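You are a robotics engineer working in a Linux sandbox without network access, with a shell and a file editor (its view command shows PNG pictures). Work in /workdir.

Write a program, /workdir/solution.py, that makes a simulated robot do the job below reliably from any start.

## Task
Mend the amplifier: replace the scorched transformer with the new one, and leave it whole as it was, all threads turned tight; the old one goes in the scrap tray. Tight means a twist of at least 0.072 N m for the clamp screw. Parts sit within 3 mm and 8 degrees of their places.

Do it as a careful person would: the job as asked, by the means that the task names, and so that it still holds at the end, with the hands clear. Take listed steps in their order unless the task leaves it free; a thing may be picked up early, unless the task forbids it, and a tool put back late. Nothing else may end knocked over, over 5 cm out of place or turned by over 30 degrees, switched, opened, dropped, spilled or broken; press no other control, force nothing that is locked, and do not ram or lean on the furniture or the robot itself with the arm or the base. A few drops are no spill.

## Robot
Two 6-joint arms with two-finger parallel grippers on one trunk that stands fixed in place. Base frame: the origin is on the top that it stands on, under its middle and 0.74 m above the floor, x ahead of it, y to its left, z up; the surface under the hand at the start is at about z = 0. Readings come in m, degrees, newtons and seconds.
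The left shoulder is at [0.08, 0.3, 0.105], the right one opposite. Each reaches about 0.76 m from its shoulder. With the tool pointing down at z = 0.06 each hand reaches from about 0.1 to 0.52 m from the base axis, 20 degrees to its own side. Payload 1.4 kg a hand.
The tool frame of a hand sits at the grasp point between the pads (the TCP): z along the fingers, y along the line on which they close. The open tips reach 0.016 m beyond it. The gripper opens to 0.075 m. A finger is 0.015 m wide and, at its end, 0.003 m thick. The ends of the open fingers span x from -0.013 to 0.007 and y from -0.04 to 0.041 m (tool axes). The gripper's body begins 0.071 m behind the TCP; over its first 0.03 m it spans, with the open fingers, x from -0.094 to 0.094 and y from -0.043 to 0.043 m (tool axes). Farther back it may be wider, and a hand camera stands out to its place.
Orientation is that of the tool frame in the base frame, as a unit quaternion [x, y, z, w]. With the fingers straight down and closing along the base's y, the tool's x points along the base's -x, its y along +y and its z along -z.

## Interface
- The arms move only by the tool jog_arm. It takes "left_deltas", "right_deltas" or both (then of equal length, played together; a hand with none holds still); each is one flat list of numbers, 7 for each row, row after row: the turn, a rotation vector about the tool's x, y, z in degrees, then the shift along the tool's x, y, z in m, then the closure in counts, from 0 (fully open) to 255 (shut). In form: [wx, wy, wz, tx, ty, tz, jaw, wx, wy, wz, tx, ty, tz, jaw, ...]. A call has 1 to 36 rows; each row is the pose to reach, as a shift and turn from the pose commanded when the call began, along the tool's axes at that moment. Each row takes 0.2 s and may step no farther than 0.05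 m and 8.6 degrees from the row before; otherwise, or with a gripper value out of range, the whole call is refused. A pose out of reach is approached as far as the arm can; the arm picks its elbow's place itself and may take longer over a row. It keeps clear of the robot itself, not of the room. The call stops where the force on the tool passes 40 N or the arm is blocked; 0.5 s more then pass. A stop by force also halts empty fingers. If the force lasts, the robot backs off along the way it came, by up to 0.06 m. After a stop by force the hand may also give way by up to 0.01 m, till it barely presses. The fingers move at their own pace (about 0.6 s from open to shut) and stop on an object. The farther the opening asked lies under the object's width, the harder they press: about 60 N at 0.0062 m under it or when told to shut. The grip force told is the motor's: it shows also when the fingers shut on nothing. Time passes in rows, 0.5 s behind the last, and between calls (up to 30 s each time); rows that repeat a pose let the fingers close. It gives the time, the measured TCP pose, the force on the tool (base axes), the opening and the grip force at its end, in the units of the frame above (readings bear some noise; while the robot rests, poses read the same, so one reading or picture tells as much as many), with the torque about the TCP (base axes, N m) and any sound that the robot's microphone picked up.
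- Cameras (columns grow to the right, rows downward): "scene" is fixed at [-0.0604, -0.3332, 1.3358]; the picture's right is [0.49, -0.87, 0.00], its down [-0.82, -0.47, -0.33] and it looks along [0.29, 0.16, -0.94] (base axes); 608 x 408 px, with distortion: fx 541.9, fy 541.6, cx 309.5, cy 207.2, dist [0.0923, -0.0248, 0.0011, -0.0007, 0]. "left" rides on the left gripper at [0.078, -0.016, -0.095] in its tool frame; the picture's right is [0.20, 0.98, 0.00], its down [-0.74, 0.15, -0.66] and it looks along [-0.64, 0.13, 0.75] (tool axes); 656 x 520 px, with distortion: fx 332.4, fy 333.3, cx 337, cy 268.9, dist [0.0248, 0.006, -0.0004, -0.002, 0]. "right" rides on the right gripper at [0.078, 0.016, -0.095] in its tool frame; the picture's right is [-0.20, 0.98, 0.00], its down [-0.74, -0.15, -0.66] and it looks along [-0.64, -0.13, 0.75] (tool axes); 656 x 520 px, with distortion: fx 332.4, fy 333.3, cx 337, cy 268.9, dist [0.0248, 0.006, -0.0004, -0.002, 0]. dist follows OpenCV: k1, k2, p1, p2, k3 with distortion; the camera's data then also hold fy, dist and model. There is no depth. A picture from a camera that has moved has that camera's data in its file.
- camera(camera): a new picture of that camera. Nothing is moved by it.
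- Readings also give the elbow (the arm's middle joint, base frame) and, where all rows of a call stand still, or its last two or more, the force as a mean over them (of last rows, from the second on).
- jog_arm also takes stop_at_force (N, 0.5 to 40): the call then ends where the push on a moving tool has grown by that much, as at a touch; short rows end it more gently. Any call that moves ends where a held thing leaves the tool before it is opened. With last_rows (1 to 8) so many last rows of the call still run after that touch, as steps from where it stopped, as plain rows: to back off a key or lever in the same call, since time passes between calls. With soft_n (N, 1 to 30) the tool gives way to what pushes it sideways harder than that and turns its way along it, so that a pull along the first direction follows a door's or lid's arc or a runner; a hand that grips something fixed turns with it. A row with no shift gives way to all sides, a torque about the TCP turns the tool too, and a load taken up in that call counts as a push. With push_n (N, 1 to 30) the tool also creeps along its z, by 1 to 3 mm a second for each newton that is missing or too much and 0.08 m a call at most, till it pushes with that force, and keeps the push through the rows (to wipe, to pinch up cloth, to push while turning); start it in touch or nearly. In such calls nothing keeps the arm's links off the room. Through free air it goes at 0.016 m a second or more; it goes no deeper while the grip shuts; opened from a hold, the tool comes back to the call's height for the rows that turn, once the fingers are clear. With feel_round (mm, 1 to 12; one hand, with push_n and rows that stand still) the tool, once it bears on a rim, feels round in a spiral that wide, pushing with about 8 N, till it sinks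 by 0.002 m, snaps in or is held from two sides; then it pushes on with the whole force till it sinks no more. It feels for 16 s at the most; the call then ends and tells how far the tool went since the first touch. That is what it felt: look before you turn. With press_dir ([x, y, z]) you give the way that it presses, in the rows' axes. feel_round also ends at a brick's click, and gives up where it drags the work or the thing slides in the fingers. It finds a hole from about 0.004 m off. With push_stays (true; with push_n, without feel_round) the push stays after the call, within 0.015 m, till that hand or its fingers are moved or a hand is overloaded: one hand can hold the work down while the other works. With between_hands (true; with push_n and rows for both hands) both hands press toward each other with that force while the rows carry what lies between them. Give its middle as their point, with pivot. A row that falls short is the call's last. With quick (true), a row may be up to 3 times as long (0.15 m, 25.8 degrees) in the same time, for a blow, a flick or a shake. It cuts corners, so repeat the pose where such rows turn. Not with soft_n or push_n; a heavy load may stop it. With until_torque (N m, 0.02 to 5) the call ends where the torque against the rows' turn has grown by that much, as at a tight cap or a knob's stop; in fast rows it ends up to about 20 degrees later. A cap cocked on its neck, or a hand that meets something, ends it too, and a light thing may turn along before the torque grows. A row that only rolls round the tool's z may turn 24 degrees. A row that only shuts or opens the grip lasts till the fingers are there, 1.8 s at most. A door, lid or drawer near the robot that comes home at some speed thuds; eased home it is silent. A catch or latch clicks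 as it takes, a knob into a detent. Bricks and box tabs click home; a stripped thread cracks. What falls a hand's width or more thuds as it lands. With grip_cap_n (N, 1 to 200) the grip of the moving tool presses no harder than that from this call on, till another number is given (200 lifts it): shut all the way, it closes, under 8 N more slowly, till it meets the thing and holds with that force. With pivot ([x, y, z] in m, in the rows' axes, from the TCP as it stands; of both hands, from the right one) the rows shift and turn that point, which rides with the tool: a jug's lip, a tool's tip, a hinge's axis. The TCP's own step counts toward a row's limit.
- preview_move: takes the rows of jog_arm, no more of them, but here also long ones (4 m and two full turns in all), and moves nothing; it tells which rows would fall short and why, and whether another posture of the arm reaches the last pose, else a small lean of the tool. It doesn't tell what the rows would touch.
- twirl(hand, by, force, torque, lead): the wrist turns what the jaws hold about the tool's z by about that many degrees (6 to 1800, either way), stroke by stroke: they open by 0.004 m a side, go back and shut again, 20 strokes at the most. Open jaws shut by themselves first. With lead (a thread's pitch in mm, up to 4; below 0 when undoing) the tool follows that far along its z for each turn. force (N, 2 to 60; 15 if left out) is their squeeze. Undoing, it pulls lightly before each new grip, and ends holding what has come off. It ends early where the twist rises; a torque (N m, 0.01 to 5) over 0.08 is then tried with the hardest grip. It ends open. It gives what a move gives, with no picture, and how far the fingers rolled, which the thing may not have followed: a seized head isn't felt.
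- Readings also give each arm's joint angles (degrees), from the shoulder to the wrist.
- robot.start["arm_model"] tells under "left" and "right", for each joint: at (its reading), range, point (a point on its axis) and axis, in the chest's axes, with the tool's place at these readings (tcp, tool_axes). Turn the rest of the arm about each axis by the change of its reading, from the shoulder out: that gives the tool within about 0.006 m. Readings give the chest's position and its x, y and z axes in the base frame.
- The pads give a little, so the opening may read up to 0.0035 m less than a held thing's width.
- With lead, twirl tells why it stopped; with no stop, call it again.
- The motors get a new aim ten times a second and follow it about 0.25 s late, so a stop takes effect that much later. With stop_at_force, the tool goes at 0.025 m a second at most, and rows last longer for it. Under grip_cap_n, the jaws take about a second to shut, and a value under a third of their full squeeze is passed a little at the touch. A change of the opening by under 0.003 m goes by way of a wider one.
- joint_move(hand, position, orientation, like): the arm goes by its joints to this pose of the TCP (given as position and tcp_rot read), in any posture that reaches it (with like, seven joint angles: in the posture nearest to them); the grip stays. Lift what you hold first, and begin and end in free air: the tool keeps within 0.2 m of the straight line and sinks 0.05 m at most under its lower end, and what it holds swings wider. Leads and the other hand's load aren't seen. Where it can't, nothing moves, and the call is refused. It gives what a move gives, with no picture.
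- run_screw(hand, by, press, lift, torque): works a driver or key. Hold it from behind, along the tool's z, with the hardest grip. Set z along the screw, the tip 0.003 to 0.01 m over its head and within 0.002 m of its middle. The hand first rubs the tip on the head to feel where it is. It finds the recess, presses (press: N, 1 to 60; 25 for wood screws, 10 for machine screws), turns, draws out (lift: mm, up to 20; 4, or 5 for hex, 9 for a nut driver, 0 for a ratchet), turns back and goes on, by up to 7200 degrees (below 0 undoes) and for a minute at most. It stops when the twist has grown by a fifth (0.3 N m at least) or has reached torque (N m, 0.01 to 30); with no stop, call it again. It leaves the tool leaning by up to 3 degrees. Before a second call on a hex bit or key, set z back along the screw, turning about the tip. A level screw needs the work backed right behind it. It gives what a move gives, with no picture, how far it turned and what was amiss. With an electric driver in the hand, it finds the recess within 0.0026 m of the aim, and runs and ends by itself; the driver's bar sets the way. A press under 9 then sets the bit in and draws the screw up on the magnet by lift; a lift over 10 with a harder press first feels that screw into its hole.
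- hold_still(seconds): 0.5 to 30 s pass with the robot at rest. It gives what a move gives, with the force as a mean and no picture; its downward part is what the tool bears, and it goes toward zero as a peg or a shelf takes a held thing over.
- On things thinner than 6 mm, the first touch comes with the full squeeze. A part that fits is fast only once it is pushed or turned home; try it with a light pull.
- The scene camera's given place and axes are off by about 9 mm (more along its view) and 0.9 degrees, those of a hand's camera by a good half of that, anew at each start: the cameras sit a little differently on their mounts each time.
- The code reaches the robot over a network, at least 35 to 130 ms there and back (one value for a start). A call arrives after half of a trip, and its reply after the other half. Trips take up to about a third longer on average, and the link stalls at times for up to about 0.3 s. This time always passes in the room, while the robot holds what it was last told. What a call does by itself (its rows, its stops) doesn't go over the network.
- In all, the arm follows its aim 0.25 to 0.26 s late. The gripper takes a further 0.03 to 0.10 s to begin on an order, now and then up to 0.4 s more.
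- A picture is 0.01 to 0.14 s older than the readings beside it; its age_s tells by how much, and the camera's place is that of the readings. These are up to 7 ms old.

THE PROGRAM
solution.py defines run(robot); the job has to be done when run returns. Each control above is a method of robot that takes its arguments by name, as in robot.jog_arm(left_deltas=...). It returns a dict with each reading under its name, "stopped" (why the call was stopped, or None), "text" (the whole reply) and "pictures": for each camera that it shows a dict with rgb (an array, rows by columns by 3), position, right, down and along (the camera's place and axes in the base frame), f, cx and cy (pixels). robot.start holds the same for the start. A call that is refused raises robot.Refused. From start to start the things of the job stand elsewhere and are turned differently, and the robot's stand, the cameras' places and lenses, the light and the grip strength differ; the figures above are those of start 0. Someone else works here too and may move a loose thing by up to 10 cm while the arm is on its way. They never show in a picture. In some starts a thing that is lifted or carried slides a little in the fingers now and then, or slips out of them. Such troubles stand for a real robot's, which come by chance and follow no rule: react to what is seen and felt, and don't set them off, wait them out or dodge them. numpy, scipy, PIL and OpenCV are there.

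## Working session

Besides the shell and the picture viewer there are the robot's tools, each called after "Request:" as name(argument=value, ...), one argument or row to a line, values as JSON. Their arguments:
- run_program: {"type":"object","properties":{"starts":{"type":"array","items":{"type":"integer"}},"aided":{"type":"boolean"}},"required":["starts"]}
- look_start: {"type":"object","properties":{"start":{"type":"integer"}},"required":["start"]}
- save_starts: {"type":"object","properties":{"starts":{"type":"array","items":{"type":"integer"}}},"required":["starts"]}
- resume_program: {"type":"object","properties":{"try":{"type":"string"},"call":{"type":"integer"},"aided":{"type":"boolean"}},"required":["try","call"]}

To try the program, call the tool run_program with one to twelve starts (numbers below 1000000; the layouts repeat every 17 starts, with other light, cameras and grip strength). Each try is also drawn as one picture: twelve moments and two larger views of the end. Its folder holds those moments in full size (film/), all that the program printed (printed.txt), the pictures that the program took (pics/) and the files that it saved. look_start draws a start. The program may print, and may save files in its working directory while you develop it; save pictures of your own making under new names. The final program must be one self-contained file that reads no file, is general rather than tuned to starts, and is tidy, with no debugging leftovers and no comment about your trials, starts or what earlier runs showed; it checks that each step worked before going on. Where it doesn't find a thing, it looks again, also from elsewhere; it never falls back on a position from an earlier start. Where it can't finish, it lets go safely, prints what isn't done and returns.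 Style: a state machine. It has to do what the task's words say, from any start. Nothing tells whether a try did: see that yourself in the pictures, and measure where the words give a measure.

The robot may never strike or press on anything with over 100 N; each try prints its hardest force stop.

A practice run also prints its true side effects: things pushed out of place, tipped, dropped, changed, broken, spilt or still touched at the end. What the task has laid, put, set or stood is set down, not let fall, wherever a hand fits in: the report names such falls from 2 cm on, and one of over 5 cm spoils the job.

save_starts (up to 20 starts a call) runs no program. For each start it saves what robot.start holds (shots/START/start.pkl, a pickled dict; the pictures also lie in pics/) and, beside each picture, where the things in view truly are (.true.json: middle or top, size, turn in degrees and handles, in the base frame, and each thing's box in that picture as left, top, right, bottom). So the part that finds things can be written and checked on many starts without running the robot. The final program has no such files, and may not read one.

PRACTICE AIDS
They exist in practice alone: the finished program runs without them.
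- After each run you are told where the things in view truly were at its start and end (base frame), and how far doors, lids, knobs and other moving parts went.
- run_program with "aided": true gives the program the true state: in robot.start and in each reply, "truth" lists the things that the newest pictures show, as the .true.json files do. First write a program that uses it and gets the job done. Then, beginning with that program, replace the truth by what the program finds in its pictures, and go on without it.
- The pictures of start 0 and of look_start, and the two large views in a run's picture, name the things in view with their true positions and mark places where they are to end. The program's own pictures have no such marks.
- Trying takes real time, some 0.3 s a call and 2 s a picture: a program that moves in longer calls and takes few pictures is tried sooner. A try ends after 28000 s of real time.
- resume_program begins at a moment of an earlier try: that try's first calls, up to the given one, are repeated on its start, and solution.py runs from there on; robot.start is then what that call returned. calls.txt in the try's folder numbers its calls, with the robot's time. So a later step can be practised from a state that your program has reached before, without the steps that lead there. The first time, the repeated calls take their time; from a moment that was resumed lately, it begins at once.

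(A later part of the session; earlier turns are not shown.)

```bash
cd /workdir && ls && wc -l core.py shapes.py things.py arm.py job.py && cat core.py shapes.py
```

```text
arm.py
bak
core.py
devlib.py
dv.py
ed.py
ev
exp.py
explib.py
job.py
mk
mont.py
old
pics
runs
s1.py
s2.py
s3.py
s4.py
s5.py
s6.py
s7.py
sec
shapes.py
shots
solution.py
start0
t1.py
t2.py
t3.py
t4.py
t5.py
t6.py
t7.py
t8.py
things.py
view
  304 core.py
  141 shapes.py
  203 things.py
  196 arm.py
  470 job.py
 1314 total
"""Replace the amplifier's scorched transformer, with the right arm and its hand camera.

The fingers undo the clamp screw, lay the clamp disc aside with the screw still in it, swap the
transformers, put the disc back and turn the screw tight. Everything is found by laying its outline
on the edges in a picture; the amplifier also serves as the gauge for the arm's own errors.
"""

from copy import copy
from enum import Enum
from functools import partial

import cv2
import numpy as np
from scipy.spatial.transform import Rotation

MM = 1e-3
DEG = np.pi / 180
UP = np.array([0.0, 0.0, 1.0])


# --------------------------------------------------------------------------- geometry

def rot(vector):
    return cv2.Rodrigues(np.asarray(vector, float))[0]


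def rotvec(matrix):
    return Rotation.from_matrix(matrix).as_rotvec()


def unit(vector):
    return vector / (np.linalg.norm(vector, axis=-1, keepdims=True) + 1e-12)


def wrap(angle):
    return (angle + np.pi) % (2 * np.pi) - np.pi


class Pose:
    """A rigid placement: position p and rotation matrix R."""

    def __init__(self, p=(0, 0, 0), R=np.eye(3)):
        self.p, self.R = np.array(p, float), np.array(R, float)

    def __matmul__(self, other):
        return Pose(self.p + self.R @ other.p, self.R @ other.R)

    def __call__(self, points):
        return np.asarray(points, float) @ self.R.T + self.p

    @property
    def inv(self):
        return Pose(-self.R.T @ self.p, self.R.T)

    @property
    def yaw(self):
        return np.arctan2(self.R[1, 0] - self.R[0, 1], self.R[0, 0] + self.R[1, 1])

    @property
    def tilt(self):
        return np.arccos(np.clip(self.R[2, 2], -1, 1))

    def nudged(self, step):
        """Shifted by step[:3] and turned about its own origin by step[3:], in the outer axes."""
        return Pose(self.p + step[:3], rot(step[3:]) @ self.R)

    def raised(self, height):
        return Pose(self.p + height * UP, self.R)

    def minus(self, other):
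        """The step that nudges `other` onto this pose."""
        return np.r_[self.p - other.p, rotvec(self.R @ other.R.T)]


def level(position, yaw=0.0):
    return Pose(position, rot(yaw * UP))


def hand_down(position, heading, lean=0.0):
    """Fingers down and the camera looking toward `heading`; `lean` swings the fingers that way."""
    return Pose(position, rot(heading * UP) @ rot([0, -lean, 0]) @ np.diag([-1.0, 1.0, -1.0]))


def heading_of(hand):
    return np.arctan2(-hand.R[0, 1], hand.R[1, 1])


def helix(radius, top, bottom):
    """Points that wind three times round the vertical on their way down, and begin and end on it."""
    step = np.arange(1, 29)
    radii = radius * np.clip(np.minimum(step, 26 - step) / 2, 0, 1)
    return np.c_[radii * np.cos(step * np.pi / 4), radii * np.sin(step * np.pi / 4), np.linspace(top, bottom, 28)]


class Kinematics:
    """The six turning joints of an arm, from the robot's own description of them."""

    def __init__(self, start, hand):
        model = start["arm_model"][hand]
        chest = Pose(start["chest position"], np.array(start["chest axes"]).T)
        self.joints = [i for i, (low, high) in enumerate(model["range"]) if high > low]
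        self.zero = np.radians(model["at"])[self.joints]
        self.limits = np.radians(model["range"])[self.joints]
        self.points = chest(model["point"])[self.joints]
        self.axes = unit(np.array(model["axis"])[self.joints] @ chest.R.T)
        self.tool = chest @ Pose(model["tcp"], Rotation.from_matrix(np.array(model["tool_axes"]).T).as_matrix())

    def forward(self, q, jacobian=False):
        link, axes, points = Pose(), [], []
        for axis, point, angle in zip(self.axes, self.points, q - self.zero):
            axes.append(link.R @ axis)
            points.append(link(point))
            turn = rot(axis * angle)
            link = link @ Pose(point - turn @ point, turn)
        tool = link @ self.tool
        if jacobian:
            return tool, np.hstack([np.cross(axes, tool.p - np.array(points)), axes]).T
        return tool

    def bearing(self, point):
        return np.arctan2(*(np.asarray(point)[:2] - self.points[0, :2])[::-1])

    def nearest(self, goal, q):
        """Joint angles near `q` that bring the tool as close to a pose as it gets, and what is left over."""
        for _ in range(30):
            tool, J = self.forward(q, True)
            error = goal.minus(tool)
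            if np.abs(error).max() < 1e-5:
                break
            step = np.linalg.solve(J.T @ J + (1e-5 + 0.1 * error @ error) * np.eye(6), J.T @ error)
            q = q + step * min(1, 0.5 / np.abs(step).max())
        return q, np.abs(error).max()

    def inverse(self, goal):
        """Joint angles for a pose, in the elbow-up posture; None if there are none."""
        q, bearing = self.zero.copy(), self.bearing(goal.p)
        q[0] += bearing * self.axes[0, 2]
        q[5] += wrap(heading_of(goal) - bearing) * self.axes[5, 2]
        q, left_over = self.nearest(goal, q)
        return q if left_over < 1e-4 else None

    def room(self, q):
        """How far the nearest joint is from its stop; below zero where the pose is out of reach."""
        return -np.pi if q is None else min((q - self.limits[:, 0]).min(), (self.limits[:, 1] - q).min())


# --------------------------------------------------------------------------- edge fitting

class Picture:
    """A camera picture with its lens."""

    def __init__(self, data):
        self.rgb = np.asarray(data["rgb"])
        self.smooth = cv2.GaussianBlur(self.rgb.astype(np.float32), (0, 0), 0.8)
        self.size = np.array(self.rgb.shape[1::-1])
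        self.focus = np.array([data["f"], data.get("fy", data["f"])], float)
        self.centre = np.array([data["cx"], data["cy"]], float)
        self.dist = np.array(data.get("dist", np.zeros(5)), float)
        axes = np.array([data["right"], data["down"], data["along"]]).T
        self.camera = Pose(data["position"], Rotation.from_matrix(axes).as_matrix())
        self.hidden = np.zeros(self.rgb.shape[:2], np.uint8)

    def project(self, points):
        """Pixels of points given in the camera's frame."""
        depth = np.maximum(points[..., 2], 0.005)
        x, y = np.clip(points[..., 0] / depth, -2, 2), np.clip(points[..., 1] / depth, -2, 2)
        k1, k2, p1, p2, k3 = self.dist
        r2 = np.minimum(x * x + y * y, 2)
        gain = 1 + r2 * (k1 + r2 * (k2 + r2 * k3))
        bent = [x * gain + 2 * p1 * x * y + p2 * (r2 + 2 * x * x), y * gain + p1 * (r2 + 2 * y * y) + 2 * p2 * x * y]
        return np.stack(bent, -1) * self.focus + self.centre

    def rays(self, pixels):
        """Directions, in the camera's frame, in which these pixels look."""
        K = np.array([[self.focus[0], 0, self.centre[0]], [0, self.focus[1], self.centre[1]], [0, 0, 1]])
        flat = cv2.undistortPoints(np.array(pixels, float).reshape(-1, 1, 2), K, self.dist).reshape(-1, 2)
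        return unit(np.c_[flat, np.ones(len(flat))])

    def sample(self, pixels, image=None):
        image, pixels = self.smooth if image is None else image, pixels.astype(np.float32)
        return cv2.remap(image, pixels[..., 0], pixels[..., 1], cv2.INTER_LINEAR, borderMode=cv2.BORDER_REPLICATE)

    def shows(self, pixels):
        """Which pixels lie inside the picture and are not hidden."""
        column, row = np.moveaxis(np.clip(np.rint(pixels), 0, self.size - 1).astype(int), -1, 0)
        return ((pixels > 3) & (pixels < self.size - 4)).all(-1) & (self.hidden[row, column] == 0)

    def hide(self, points, margin=7):
        """Leave out of all fits what the convex hull of these points (camera's frame) covers."""
        hull = cv2.convexHull(np.rint(self.project(points)).astype(np.int32))
        cv2.fillConvexPoly(self.hidden, hull, 1)
        cv2.polylines(self.hidden, [hull], True, 1, margin)

    def without(self, hulls):
        """A copy in which these hulls (base frame) are hidden too."""
        other = copy(self)
        other.hidden = self.hidden.copy()
        for points in map(self.camera.inv, hulls):
            if points[:, 2].min() > 0.02:
                other.hide(points)
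        return other


def edge_cue(change, other_change=(0, 0, 0), by_colour=False):
    """What marks an edge: either of two changes of log colour, from its inside to its outside.

    With `by_colour` the edge is located along the first change alone, so that shadows don't shift it.
    """
    return np.r_[change, other_change, by_colour]


class Outline:
    """Points along the edges that a thing shows to an eye, in the thing's own frame.

    Each row holds a point, the edge's direction, the outward direction and the edge's cue.
    """

    def __init__(self, eye):
        self.eye = eye
        self.rows = np.zeros((0, 16))

    def add(self, points, tangents, outward, cue, rounding=0.0):
        points, tangents, outward = np.broadcast_arrays(points, tangents, outward)
        cue = np.tile(cue, (len(points), 1))
        across = unit(np.cross(tangents, points - self.eye))
        across *= np.sign((across * outward).sum(1))[:, None]
        self.rows = np.vstack([self.rows, np.hstack([points + rounding * across, tangents, across, cue])])

    def line(self, a, b, outward, cue, count, rounding=0.0):
        a, b = np.array(a, float), np.array(b, float)
        share = (np.arange(count)[:, None] + 0.5) / count
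        self.add(a + share * (b - a), unit(b - a), outward, cue, rounding)

    def circle(self, centre, radius, cue, count, rounding=0.0, keep=None):
        angle = np.arange(count) * 2 * np.pi / count
        spokes = np.c_[np.cos(angle), np.sin(angle), np.zeros(count)]
        if keep is not None:
            spokes = spokes[keep(spokes)]
        self.add(centre + radius * spokes, np.cross(UP, spokes), spokes, cue, rounding)

    def scaled(self, factor):
        self.rows[:, :3] *= factor
        return self


def find_edges(picture, rows, pose, reach):
    """Search across each outline point for its edge. Gives pixels, normals, which were found and which show."""
    points = pose(rows[:, :3])
    pixels = picture.project(points)
    along = unit(picture.project(points + 1e-4 * rows[:, 3:6] @ pose.R.T) - pixels)
    normals = along[:, ::-1] * [-1, 1]
    normals *= np.sign(((picture.project(points + 1e-4 * rows[:, 6:9] @ pose.R.T) - pixels) * normals).sum(1))[:, None]
    steps = np.arange(-reach - 3, reach + 4.0)
    path = pixels[:, None] + steps[:, None] * normals[:, None]
    profile = sum(picture.sample(path + k * along[:, None]) for k in (-1.5, 0, 1.5)) / 3
    change, cues = profile[:, 2:] - profile[:, :-2], rows[:, 9:15].reshape(-1, 2, 3)
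    slope = np.where(rows[:, 15:] > 0, 2 * (change * unit(cues[:, :1])).sum(2), np.linalg.norm(change, axis=2))
    logs = np.log(profile + 10)
    matches = (logs[:, 6:] - logs[:, :-6]) @ cues.swapaxes(1, 2)
    match, sense = matches.max(2), np.where(rows[:, 15:] > 0, np.sign(matches[..., 0]), 1)
    before, here, after = sense * slope[:, 1:-3], sense * slope[:, 2:-2], sense * slope[:, 3:-1]
    usable = (here >= before) & (here >= after) & (here > 6) & (match > 0.5) & picture.shows(path[:, 3:-3])
    score = usable * np.sqrt(np.abs(here)) * np.minimum(match, 2) * np.exp(-0.5 * (steps[3:-3] / reach) ** 2)
    best = np.arange(len(rows)), score.argmax(1)
    bend = np.minimum(before[best] - 2 * here[best] + after[best], -1e-6)
    offset = steps[3:-3][best[1]] + np.clip(0.5 * (before[best] - after[best]) / bend, -1, 1)
    seen = (points[:, 2] > 0.02) & picture.shows(pixels)
    return pixels + offset[:, None] * normals, normals, seen & (score[best] > 0), seen


class Fit:
    """The pose of a thing that best lays its outline on the edges in a picture.

    `doubt` holds how far (three shifts, three turns) the guess may be off, and `reaches` how many pixels
    away the edges are looked for, round by round.
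    """

    def __init__(self, picture, shape, guess, doubt, reaches):
        pose, prior = guess, np.diag(1 / np.square(doubt))
        for reach in reaches:
            rows = shape(pose.inv(picture.camera.p)).rows
            hits, normals, found, seen = find_edges(picture, rows, picture.camera.inv @ pose, reach)
            for sweep in range(5):
                misses, J = self._misses(picture, pose, rows[found, :3], hits[found], normals[found])
                weights = 1 / (1 + (misses / (0.5 * reach * 0.85 ** sweep)) ** 2) ** 2
                self.information = J.T @ (J * weights[:, None])
                pull = J.T @ (weights * misses) + prior @ pose.minus(guess)
                pose = pose.nudged(-np.linalg.solve(self.information + prior, pull))
        self.pose, self.shown = pose, seen.sum()
        self.hits = int((np.abs(misses) < 1.2).sum())
        self.share = self.hits / max(self.shown, 1)

    @staticmethod
    def _misses(picture, pose, points, hits, normals):
        """How many pixels each point lies off its edge, and how that changes with the pose."""
        arms = points @ pose.R.T
        shifted = picture.camera.inv(arms + pose.p + 1e-6 * np.vstack([np.zeros(3), np.eye(3)])[:, None])
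        misses = ((picture.project(shifted) - hits) * normals).sum(2)
        gradient = (misses[1:] - misses[0]).T * 1e6
        return misses[0], np.hstack([gradient, np.cross(arms, gradient)])


def spread(shift, turn):
    return np.r_[np.full(3, shift), np.full(3, turn)]


# --------------------------------------------------------------------------- what things look like

TO_BRIGHTER = edge_cue((2.2, 2.2, 2.2))
TO_BLUE = edge_cue((-3.3, 0, 3.3))
FROM_BRASS = edge_cue((-10, 10, 0), (1.5, -1.5, 0), by_colour=True)
FROM_YELLOW = edge_cue((0, -4, 4), by_colour=True)
BOARD_TO_BRASS = edge_cue((5, -5, 0))
FROM_PALE = edge_cue((0, 0, -3.3), (0, 4, -4))
FROM_RED = edge_cue((-5, 5, 0), by_colour=True)
FROM_PLUG = edge_cue((3, 3, 0), (-3, 7.6, -4))
FROM_SCORCHED = edge_cue((3, 3, 0), (4, -4, 0))

# A finger's silhouette in the hand camera: from the far edge round the tip to the back.
# Tool axes, with y counted outward from the gripping face.
FINGER_CORNERS = MM * np.array([
    [[-43.68, 2.08, -27.22], [-5.83, -0.26, 14.29], [5.5, 0.17, 15.56],
     [6.6, 2.67, 15.64], [6.37, 7.63, -11.23], [6.43, 18.51, -37.44]],
    [[-44.06, 1.39, -26.9], [-9.03, -0.7, 11.86], [4.72, -0.34, 16.66],
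     [6.15, 2.22, 16.18], [6.27, 7.12, -11.57], [6.15, 18.12, -37.65]]])
FINGER_ROOT = MM * np.array([[-72, 0, -52], [-72, 32, -52], [8, 26, -52], [8, 0, -52]])
PALM = MM * np.array([[x, y, z] for x in (-90, 8) for y in (-70, 70) for z in (-62, -100)])
HAND_BODY = MM * np.array([[x, y, -71] for x in (-94, 94) for y in (-43, 43)] + [[-72, -69, -52], [-72, 69, -52]])
CAMERA_BODY = MM * np.array([[x, y, -72] for x in range(55, 106, 10) for y in range(-10, 41, 10)])
TIP = 17.1 * MM

# The amplifier's frame: origin on the bench under the post, x toward the socket, y toward the wall.
POST_SEEN_AT = (0.1, 0.6)
DECK = 22 * MM
DISC_TOP = 60 * MM
DISC_ON_DECK = 36 * MM
AMPLIFIER_BOXES = MM * np.array([[[-95, -77, 0], [165, 93, 22]], [[-95, 85, 0], [165, 96, 62]],
                                 [[90, -25, 0], [150, 66, 60]], [[-11, -11, 0], [52, 11, 43]]])

# A transformer's frame: origin in the middle of its underside, x toward its plug.
PLUG = np.array([[26, -9.7, 13.3], [46.6, 9.7, 21.0]])

# The tray's frame: origin on the bench under its middle.
TRAY = np.array([[-75.0, -100.0, 0.0], [75.0, 100.0, 30.0]])
TRAY_FLOOR = 4 * MM


def finger_corners(opening, corners=FINGER_CORNERS):
    return [finger * [1, side, 1] + [0, side * opening / 2, 0] for finger, side in zip(corners, (-1, 1))]


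def finger_outline(eye, opening):
    outline = Outline(eye)
    for corners in finger_corners(opening):
        for a, b, count in zip(corners, corners[1:], (24, 6, 2, 14, 20)):
            across = np.cross(b - a, a - eye)
            outward = across * np.sign(across @ (a - corners.mean(0)))
            outline.line(a + 0.1 * (b - a), b - 0.1 * (b - a), outward, TO_BRIGHTER, count)
    return outline


def amplifier_outline(eye):
    """The edges of the deck, the wall, the circuit board, the socket and the capacitors' tops."""
    outline = Outline(eye / MM)
    x, y = outline.eye[:2]
    if x > -90:
        outline.line([-93.1, -72, 20.7], [-93.1, 86, 20.7], [-1, 0, 1], FROM_BRASS, 40, 1.76)
    if x < 160:
        outline.line([163.1, -72, 20.7], [163.1, 86, 20.7], [1, 0, 1], FROM_BRASS, 40, 1.76)
    if y > -72:
        outline.line([-90, -75.2, 20.7], [160, -75.2, 20.7], [0, -1, 1], FROM_BRASS, 60, 1.76)
    if y < -82:
        outline.line([-90, -75.2, 2], [160, -75.2, 2], [0, -1, -1], FROM_BRASS, 40, 1.4)
    if y < 80:
        outline.line([-90, 91.4, 61.6], [160, 91.4, 61.6], [0, 1, 1], FROM_YELLOW, 60, 1.31)
        outline.line([-93.5, 91.4, 28], [-93.5, 91.4, 58], [-1, 0, 0], FROM_YELLOW, 8, 1.48)
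        outline.line([163.5, 91.4, 28], [163.5, 91.4, 58], [1, 0, 0], FROM_YELLOW, 8, 1.48)
    for a, b, outward, count in (([70, -60], [70, 76], [-1, 0], 40), ([155, -60], [155, 76], [1, 0], 40),
                                 ([72, -62], [153, -62], [0, -1], 26), ([72, 78], [153, 78], [0, 1], 26)):
        height = 22.8 if (outline.eye[:2] - a) @ outward > 0 else 26.1
        outline.line([*a, height], [*b, height], [*outward, 0], BOARD_TO_BRASS, count)
    for a, b, outward in (([29.9, -9], [29.9, 9], [-1, 0]), ([52.2, -9], [52.2, 9], [1, 0]),
                          ([32, -11.1], [50, -11.1], [0, -1]), ([32, 11.1], [50, 11.1], [0, 1])):
        outline.line([*a, 34.1], [*b, 34.1], [*outward, 0], FROM_PALE, 12)
    for centre, radius, count in (([103, 53, 58.8], 9.4, 20), ([135, 53, 58.8], 9.4, 20),
                                  ([137, 8, 40.6], 4.6, 12), ([137, -12, 40.6], 4.6, 12)):
        outline.circle(centre, radius, TO_BLUE, count)
    outline.rows[:, :2] -= POST_SEEN_AT
    return outline.scaled(MM)


def box_edges(low, high):
    """Each edge of a box: its ends and the normals of the two faces that meet there."""
    for along in range(3):
        for signs in ((-1, -1), (-1, 1), (1, -1), (1, 1)):
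            normals = np.delete(np.eye(3), along, 0) * np.array(signs)[:, None]
            middle = (low + high) / 2 + normals.sum(0) * (high - low) / 2
            half = np.eye(3)[along] * (high - low) / 2
            yield middle - half, middle + half, normals


def tray_outline(eye):
    outline = Outline(eye / MM)
    for a, b, normals in box_edges(*TRAY):
        if a[2] == b[2] and np.prod(normals @ (outline.eye - a)) < 0:
            outline.line(a + 0.06 * (b - a), b - 0.06 * (b - a), normals.sum(0), FROM_RED, 36)
    return outline.scaled(MM)


def transformer_outline(eye, scorched):
    outline = Outline(eye / MM)
    eye, cue, radius = outline.eye, FROM_SCORCHED if scorched else FROM_RED, 29.2
    toward_eye = unit(eye * [1, 1, 0])
    for height, rounding, side in ((23.2, 6.8, 1), (5, 5, -1)):
        outline.circle([0, 0, height], radius - rounding, cue, 72, rounding,
                       lambda spokes: side * (radius - spokes @ eye) * (eye[2] - height) > 0)
    for side in (-1, 1):
        spoke = rot(UP * side * np.arccos(min(1, radius / np.hypot(*eye[:2])))) @ toward_eye
        outline.line(radius * spoke + 5 * UP, radius * spoke + 23 * UP, spoke, cue, 6)
    if not scorched:
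        outline.circle([0, 0, 29], 12.8, TO_BRIGHTER, 30, keep=lambda spokes: spokes @ toward_eye > -0.1)
    ring_rows = len(outline.rows)
    for a, b, normals in box_edges(*PLUG):
        grazing = 0.3 * (normals[:, 2] == 0) * (a[2] == b[2])
        if np.prod(normals @ unit(eye - (a + b) / 2) - grazing) < 0:
            outline.line(a, b, normals.sum(0), FROM_PLUG, int(np.linalg.norm(b - a) / 1.7), 1.2)
    points = outline.rows[:, None, :3]
    sight = points + unit(eye - points) * np.arange(0, 70, 1.5)[:, None]
    in_plug = ((sight > PLUG[0] - 3) & (sight < PLUG[1] + 3)).all(2)
    in_ring = np.hypot(np.maximum(np.hypot(sight[..., 0], sight[..., 1]) - 22, 0),
                       np.maximum(np.abs(sight[..., 2] - 14) - 9, 0)) < 8.5
    outline.rows = outline.rows[~np.vstack([in_plug[:ring_rows], in_ring[ring_rows:]]).any(1)]
    return outline.scaled(MM)


def disc_outline(eye):
    """The clamp disc, whose frame has its origin in the middle of its top."""
    outline = Outline(eye / MM)
    outline.circle([0, 0, 0], 23.75, FROM_PALE, 64)
    return outline.scaled(MM)


def cylinder(radius, low, high):
    angles = np.arange(16) * np.pi / 8
    return MM * np.array([[radius * np.cos(a), radius * np.sin(a), z] for a in angles for z in (low, high)])
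```

```bash
cd /workdir && cat things.py
```

```text
# --------------------------------------------------------------------------- finding things

# Colours, as lower and upper bounds on log(red / green), log(blue / green) and log(green).
BRASS = (-0.08, -1.5, 3.8), (0.28, -0.4, 9)
BOARD_GREEN = (-1.5, -1.5, 0), (-0.3, -0.33, 9)
BLUE = (-2.0, 0.15, 0), (-0.15, 2.0, 9)
ORANGE = (0.42, -2.5, 0), (1.3, -0.55, 9)
RED = (0.3, -0.55, 0), (2.5, 0.25, 9)
BLACK = (-0.1, -0.45, 0), (0.7, 0.3, 4.45)
GREY = (-0.09, -0.22, 0), (0.24, 0.15, 9)
STEEL = (-0.1, -0.3, 4.5), (0.25, 0.15, 9)

CELL = 4 * MM
BENCH = np.stack(np.meshgrid(np.arange(0.04, 0.62, CELL), np.arange(-0.78, 0.4, CELL), [0.0]), -1)[:, :, 0]


def likeness(picture, colour, points):
    """How much of a colour, from 0 to 1, the picture shows at each point of a grid in space."""
    points = picture.camera.inv(points)
    pixels = picture.project(points)
    red, green, blue = np.moveaxis(np.log(picture.sample(pixels) + 5), -1, 0)
    values = np.dstack([red - green, blue - green, green])
    amount = np.clip(0.5 + np.minimum(values - colour[0], colour[1] - values).min(2) / 0.15, 0, 1)
    return amount * picture.shows(pixels) * (points[..., 2] > 0.02)


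class Patch:
    """A level patch of one colour on a thing: a rectangle with rounded corners, in millimetres."""

    def __init__(self, colour, centre, half_sides=(0, 0), rounding=0):
        self.colour, self.centre, self.half_sides, self.rounding = colour, np.array(centre), half_sides, rounding

    def kernel(self, yaw):
        """Weights that reward the colour on the patch and punish it in a band around."""
        reach = int((np.hypot(*(np.abs(self.centre[:2]) + self.half_sides)) + self.rounding + 16) * MM / CELL)
        steps = np.arange(-reach, reach + 1) * CELL / MM
        points = np.dstack(np.meshgrid(steps, steps)) @ rot(yaw * UP)[:2, :2] - self.centre[:2]
        distance = np.linalg.norm(np.maximum(np.abs(points) - self.half_sides, 0), axis=2) - self.rounding
        inside, band = distance <= 0, (distance > 3) & (distance < 16)
        return inside / inside.sum() - band / band.sum()


class Thing:
    """Something on the bench. `place` is where it was last seen; it is `lost` until it is seen again."""

    SPREAD = FEWEST_HITS = LEAST_SHARE = None
    NEARNESS = 1
    SURE_SHARE = 0.85
    REFIT_GAIN = 1.25
    SYMMETRY = 360 * DEG

    def __init__(self, name, outline, patches, rest_height=0.0):
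        self.name, self.outline, self.patches, self.rest_height = name, outline, patches, rest_height
        self.place, self.lost = None, False

    def believe(self, pose, eye):
        """Take this pose for its place, in whichever of its like turns is nearest to the former belief."""
        turns = round(wrap(self.place.yaw - pose.yaw) / self.SYMMETRY) if self.place else 0
        self.place = pose @ level((0, 0, 0), turns * self.SYMMETRY)

    def fit(self, picture, guess, reaches=(8, 5, 3, 3), nearness=1):
        return Fit(picture, self.outline, guess, self.SPREAD * nearness, reaches)

    def widen(self, picture, guess):
        """Fit it from a rough guess."""
        return self.fit(picture, guess, (30, 20, 12, 8, 5, 3, 3))

    def refit(self, picture, guess):
        """Fit it from a rough guess that may be turned any way round."""
        return self.widen(picture, guess)

    def fits_around(self, picture, guess):
        return [self.refit(picture, guess)]

    def is_good(self, fit, fewest_hits):
        return fit.hits >= fewest_hits and fit.share >= self.LEAST_SHARE and fit.pose.p[2] > -0.02

    def track(self, picture, guess, second_try=None):
        """Fit it near where it should be. Unless that fit is a sure one, the second try may outdo it."""
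        fit = self.fit(picture, guess, nearness=self.NEARNESS)
        if second_try and fit.share < self.SURE_SHARE:
            other = second_try(picture, guess)
            if other.hits > self.REFIT_GAIN * fit.hits:
                fit = other
        return fit if self.is_good(fit, 0.7 * self.FEWEST_HITS) else None

    def search(self, picture):
        """Fit it anywhere on the bench, trying the places where its colours show."""
        views = [likeness(picture, patch.colour, BENCH + (self.rest_height + patch.centre[2] * MM) * UP)
                 for patch in self.patches]
        yaws = np.arange(0, 360, 8) * DEG
        scores = np.array([np.mean([cv2.filter2D(view, -1, patch.kernel(yaw), borderType=cv2.BORDER_CONSTANT)
                                    for view, patch in zip(views, self.patches)], 0) for yaw in yaws])
        fits = []
        for _ in range(3):
            best, row, column = np.unravel_index(scores.argmax(), scores.shape)
            if scores[best, row, column] < 0.1:
                break
            fits += self.fits_around(picture, level(BENCH[row, column] + self.rest_height * UP, yaws[best]))
            scores[:, np.linalg.norm(BENCH - BENCH[row, column], axis=2) < 0.04] = 0
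        return max([fit for fit in fits if self.is_good(fit, self.FEWEST_HITS)], key=lambda fit: fit.hits, default=None)


class Part(Thing):
    """A thing that the hand takes."""

    width = opening = squeeze = grasp_height = grasp_slack = top = headings = best_heading = hull = None

    @property
    def depth(self):
        """How far the fingertips reach down past its top."""
        return self.top - self.grasp_height + TIP

    def gap(self, points):
        """How far the nearest of these points is from its round body; a little closer will do on top."""
        x, y, z = self.place.inv(points).T
        return np.maximum(np.hypot(x, y) - self.width / 2, z - self.top + 3 * MM).min()

    def sits_at(self, seat):
        miss = seat.inv @ self.place
        turn = miss.yaw - self.SYMMETRY * round(miss.yaw / self.SYMMETRY)
        return np.linalg.norm(miss.p) < 3 * MM and max(miss.tilt, abs(turn)) < 5 * DEG

    def grasps(self, best_lean):
        """Poses of the hand in the part's frame, each with how awkward it is."""
        return [(hand_down(self.grasp_height * UP, heading * DEG, lean * DEG),
                 0.1 * abs(wrap((heading - self.best_heading) * DEG)) + 0.01 * abs(lean - best_lean))
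                for heading in self.headings for lean in (0, 7, 14, 21)]


class Transformer(Part):
    SPREAD = np.r_[np.full(3, 0.01), 6 * DEG, 6 * DEG, 15 * DEG]
    FEWEST_HITS, LEAST_SHARE, SURE_SHARE, REFIT_GAIN = 50, 0.62, 1, 1.02
    width, opening, top, squeeze = 57.6 * MM, 74 * MM, 30 * MM, 40
    grasp_height, grasp_slack = 24 * MM, 2 * MM
    headings, best_heading = [*range(135, 226, 15), *range(-30, 31, 10)], 165
    hull = np.vstack([cylinder(29, 0, 30), MM * np.array([[47, y, z] for y in (-10, 10) for z in (5, 22)])])

    def __init__(self, name, scorched):
        patches = [Patch(BLACK if scorched else ORANGE, (0, 0, 20), rounding=29), Patch(GREY, (39, 0, 18), (7, 9))]
        super().__init__(name, partial(transformer_outline, scorched=scorched), patches, 9 * MM)

    def refit(self, picture, guess):
        """The ring is fitted first; then the plug is tried wherever something grey stands out from it."""
        ring = self.fit(picture, guess, (30, 20, 12, 8, 5)).pose
        turns = [ring @ level((0, 0, 0), turn * DEG) for turn in range(0, 360, 2)]
        top = MM * np.mgrid[34:47:3, -8:9:2, 21:22].reshape(3, -1).T
        beside = MM * np.mgrid[34:47:3, -14:15:28, 21:22].reshape(3, -1).T
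        score = (likeness(picture, GREY, np.array([turn(top) for turn in turns])).mean(1)
                 - 0.5 * likeness(picture, GREY, np.array([turn(beside) for turn in turns])).mean(1))
        tries = [self.fit(picture, turns[best], (3, 3)) for best in np.argsort(-score)[:18]]
        return self.fit(picture, max(tries, key=lambda fit: fit.hits).pose, (4, 3, 3))


class Disc(Part):
    SPREAD = spread(0.01, 2 * DEG)
    FEWEST_HITS, LEAST_SHARE, SYMMETRY = 32, 0.5, 1 * DEG
    width, opening, top, squeeze = 47 * MM, 63 * MM, 8 * MM, 50
    grasp_height, grasp_slack = TIP - 5.7 * MM, (2 * MM, 2 * MM, 1 * MM)
    headings, best_heading = range(0, 360, 15), 135
    hull = cylinder(24, -14, 4)

    def __init__(self):
        super().__init__("clamp disc", disc_outline, [Patch(STEEL, (0, 0, 0), rounding=23)], 30 * MM)

    def believe(self, pose, eye):
        """Its rim tends to look too small, so near a height at which it rests it is taken to be at that height."""
        for height, below, above in ((DISC_ON_DECK, 6 * MM, 6 * MM), (DISC_TOP, 3 * MM, 1 * MM)):
            if -below < pose.p[2] - height < above and pose.tilt < 4 * DEG:
                pose = level(eye + (pose.p - eye) * (height - eye[2]) / (pose.p[2] - eye[2]), pose.yaw)
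        super().believe(pose, eye)


class Amplifier(Thing):
    SPREAD, NEARNESS = spread(0.02, 3 * DEG), 0.15
    FEWEST_HITS, LEAST_SHARE = 64, 0.6

    def __init__(self):
        super().__init__("amplifier", amplifier_outline, [
            Patch(BRASS, (35, 8, 22), (130, 85)), Patch(BOARD_GREEN, (112, 8, 25), (42, 70)),
            Patch(BLUE, (119, 53, 55), (16, 0), 10)])

    def gap(self, points):
        """How far the nearest of these points is from it."""
        points = self.place.inv(points)
        return min(np.maximum(low - points, points - high).max(1).min() for low, high in AMPLIFIER_BOXES)


class Tray(Thing):
    SPREAD = np.r_[0.03, 0.03, 0.003, 1.5 * DEG, 1.5 * DEG, 10 * DEG]
    FEWEST_HITS, LEAST_SHARE, SYMMETRY = 50, 0.75, 180 * DEG

    def __init__(self):
        super().__init__("scrap tray", tray_outline, [Patch(RED, (0, 0, 18), TRAY[1, :2])])

    def fits_around(self, picture, guess):
        """With part of it out of view, its long and short sides are easily mixed up."""
        tray = self.refit(picture, guess)
        offset = (TRAY[1, 1] - TRAY[1, 0]) * MM
        others = [tray.pose @ level((x, y, 0), 90 * DEG) for x in (-offset, offset) for y in (-offset, offset)]
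        return [tray] + [self.refit(picture, level(other.p * [1, 1, 0], other.yaw)) for other in others]
```

```bash
cd /workdir && cat arm.py
```

```text
# --------------------------------------------------------------------------- the arm

FULL_OPENING = 0.075
SHUT = 255
PLAY = np.array([0.12, 0.02, 0.02, 0.04, 0.04, 0.04]) * DEG
SAG = np.array([0.0, -0.8, 0.8, -3.9, -3.0, 0.0]) * DEG
JOINT_PACE = np.array([4, 3, 3, 3, 4, 7]) * DEG
FINGERS_FROM_TCP = Pose(MM * np.array([0.4, 0.55, -2.5]))


class Trouble(Exception):
    """A step cannot go on as planned."""


def jaw_for(opening):
    return float(np.clip(SHUT * (1 - opening / FULL_OPENING), 0, SHUT))


class Arm:
    """The working arm, with a running estimate of where its fingers truly are.

    The joints' readings are off by unknown amounts. A Kalman filter learns these from pictures of the
    amplifier. Its state: six joint offsets, six numbers of slack that fade as the arm moves on, and
    the amplifier's x, y and yaw.
    """

    SLACK = spread(0.7 * MM, 0.15 * DEG)

    def __init__(self, robot, hand):
        self.robot, self.hand = robot, hand
        self.kinematics = Kinematics(robot.start, hand)
        self.state = np.zeros(15)
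        self.doubt = np.diag(np.r_[np.array([0.4, 0.7, 0.7, 1.5, 2.5, 3.0]) * DEG, self.SLACK, 1, 1, 1] ** 2)
        self.jaw, self.held_width, self.q, self.play = 0.0, 0.0, None, np.zeros(6)
        self.note(robot.start)
        self.mount = self.read.inv @ Picture(robot.start["pictures"][hand]).camera

    def note(self, reply):
        """Take in the readings of a reply."""
        self.read = Pose(reply[self.hand + "_position"], Rotation.from_quat(reply[self.hand + "_tcp_rot"]).as_matrix())
        self.opening, self.twist = reply[self.hand + "_width"], reply[self.hand + "_torque"][2]
        angles = np.radians(reply[self.hand + "_joint angles"])[self.kinematics.joints]
        q = self.kinematics.nearest(self.read, angles)[0]
        if self.q is not None:
            self.play = np.clip(self.play - (q - self.q), -PLAY, PLAY)
            kept = np.ones(15)
            kept[6:12] = 0.95 * np.exp(-np.abs(q - self.q).max() / (25 * DEG))
            self.state *= kept
            self.doubt = self.doubt * np.outer(kept, kept)
            self.doubt[6:12, 6:12] += np.diag((1 - kept[6:12] ** 2) * self.SLACK ** 2)
        self.q = q

    def _sag(self, q):
        return SAG * self.kinematics.forward(q, True)[1][2]

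    def _true(self, state):
        q = self.q + state[:6] + self.play
        return (self.kinematics.forward(q + self._sag(q)) @ FINGERS_FROM_TCP).nudged(state[6:12])

    @property
    def pose(self):
        """Where the fingers are believed to be."""
        return self._true(self.state)

    @property
    def gauge(self):
        """Where the amplifier is believed to be."""
        return level([*self.state[12:14], 0], self.state[14])

    def joints_for(self, goal):
        """The joint readings at which the fingers would truly be at this pose; None if there are none."""
        q = self.kinematics.inverse(goal.nudged(-self.state[6:12]) @ FINGERS_FROM_TCP.inv)
        if q is None:
            return None
        q -= self.state[:6] + self._sag(q)
        return q - np.clip(self.play - (q - self.q), -PLAY, PLAY)

    def solve(self, goal):
        q = self.joints_for(goal)
        if q is None:
            raise Trouble("a pose is out of the arm's reach")
        return q

    def room(self, goal):
        return self.kinematics.room(self.joints_for(goal))

    def within_reach(self, goal, pivot=(0, 0, 0)):
        """This pose, with the fingers swung outward about a point of the hand as far as the arm's reach asks."""
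        outward = rot(self.kinematics.bearing(goal.p) * UP) @ [0, -1, 0]
        for tilt in np.arange(37) * DEG:
            tilted = Pose(goal(pivot), rot(outward * tilt) @ goal.R) @ Pose(pivot).inv
            if self.room(tilted) > 3 * DEG:
                return tilted
        raise Trouble("a pose is out of the arm's reach")

    def play_rows(self, aims, **options):
        """Run through these poses, given as the readings to reach. Tells whether that was cut short."""
        for first in range(0, len(aims), 36):
            rows = []
            for aim in aims[first:first + 36]:
                step = self.read.inv @ aim
                rows += [*np.degrees(rotvec(step.R)), *step.p, self.jaw]
            reply = self.robot.jog_arm(**{self.hand + "_deltas": [float(v) for v in rows]}, **options)
            self.note(reply)
            if self.opening < self.held_width - 8 * MM:
                self.open(FULL_OPENING)
                raise Trouble("the load has slipped out of the fingers")
            if reply["stopped"]:
                return True
        return False

    def move(self, goal, pace=0.02, rests=0, **options):
        """Go straight to a pose, by `pace` metres a row."""
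        q = self.solve(goal)
        step = self.kinematics.forward(q).minus(self.read)
        count = int(max(np.linalg.norm(step[:3]) / pace, np.linalg.norm(step[3:]) / (7 * DEG),
                        *np.abs(q - self.q) / JOINT_PACE)) + 1
        shares = [*np.arange(1, count + 1) / count, *[1] * rests]
        self.play_rows([self.read.nudged(step * share) for share in shares], **options)

    def swing(self, goal):
        """Go to a pose by the joints, which keeps every row within their ranges."""
        q = self.solve(self.within_reach(goal))
        fine = [self.kinematics.forward(self.q + share * (q - self.q)) for share in np.linspace(0, 1, 11)]
        steps = np.array([b.minus(a) for a, b in zip(fine, fine[1:])])
        count = int(max(*10 * np.linalg.norm(steps[:, :3], axis=1) / 0.03,
                        *10 * np.linalg.norm(steps[:, 3:], axis=1) / (7 * DEG), *np.abs(q - self.q) / JOINT_PACE)) + 1
        shares = [*np.arange(1, count + 1) / count, 1, 1]
        if self.play_rows([self.kinematics.forward(self.q + share * (q - self.q)) for share in shares]):
            raise Trouble("the arm was stopped on its way")

    def follow(self, goals, **options):
        """Run through these poses of the fingers, one to a row."""
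        return self.play_rows([self.kinematics.forward(self.solve(goal)) for goal in goals], **options)

    def open(self, opening):
        self.jaw, self.held_width = jaw_for(opening), 0.0
        self.play_rows([self.read])

    def shut(self, force, width):
        """Shut the fingers, and tell whether they then hold something of this width."""
        self.jaw = SHUT
        self.play_rows([self.read], grip_cap_n=force)
        self.held_width = width if abs(self.opening - width) < 3.5 * MM else 0.0
        return self.held_width > 0

    def take_picture(self):
        """A picture from the hand's camera, with the camera's believed pose."""
        picture = Picture(self.robot.camera(camera=self.hand)["pictures"][self.hand])
        picture.camera = self.pose @ self.mount
        return picture

    def hide_fingers(self, picture):
        to_camera = self.mount.inv
        for corners, root in zip(finger_corners(self.opening), finger_corners(self.opening, [FINGER_ROOT] * 2)):
            picture.hide(to_camera(corners[:5]))
            picture.hide(to_camera(np.vstack([corners[[0, 4, 5]], root])))
        picture.hide(to_camera(PALM))

    def find_mount(self, picture):
        """Measure how the camera sits on the hand from the outline of the open fingers."""
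        picture.camera, to_camera = self.mount, self.mount.inv
        rows = finger_outline(self.mount.p, self.opening).rows
        pixels = picture.project(to_camera(rows[:, :3]))
        normals = unit(picture.project(to_camera(rows[:, :3] + 1e-4 * rows[:, 6:9])) - pixels)
        grid = MM * np.mgrid[-15:16, -15:16, -24:25:3].reshape(3, -1).T
        pixels = picture.project(to_camera(rows[:, :3]) + grid[:, None])
        shade = np.log(cv2.GaussianBlur(picture.smooth.mean(2), (0, 0), 1.5) + 10)
        rise = picture.sample(pixels + 2 * normals, shade) - picture.sample(pixels - 2 * normals, shade)
        guess = Pose(self.mount.R @ grid[np.clip(rise, -0.15, 0.15).sum(1).argmax()])
        fit = Fit(picture, partial(finger_outline, opening=self.opening), guess, spread(0.03, 0.15 * DEG), (6, 4, 3, 3))
        if fit.share > 0.7:
            self.mount = fit.pose.inv @ self.mount
        return fit.share > 0.7

    def learn(self, picture, fit):
        """Update the filter with a fit of the amplifier in a picture just taken."""
        seen = picture.camera.inv @ fit.pose
        noise = np.linalg.inv(fit.information + np.eye(6)) + np.diag(spread(0.1 * MM, 0.03 * DEG) ** 2)

        def surprise(state):
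            return (self._true(state) @ self.mount @ seen).minus(level([*state[12:14], 0], state[14]))

        if np.linalg.norm(surprise(self.state)[:2]) > 0.04 or abs(surprise(self.state)[5]) > 12 * DEG:
            self.state[12:] = *fit.pose.p[:2], fit.pose.yaw
            self.doubt[12:, 12:] += np.eye(3)
        miss = surprise(self.state)
        H = np.array([surprise(self.state + 1e-5 * axis) - miss for axis in np.eye(15)]).T * 1e5
        if miss @ np.linalg.solve(H @ self.doubt @ H.T + noise, miss) > 60:
            self.doubt[6:, 6:] += np.diag(np.r_[4 * self.SLACK, 0.01, 0.01, 3 * DEG] ** 2)
        expected = H @ self.doubt @ H.T + noise
        gain = self.doubt @ H.T @ np.linalg.inv(expected)
        self.state -= gain @ miss
        self.doubt -= gain @ expected @ gain.T
```

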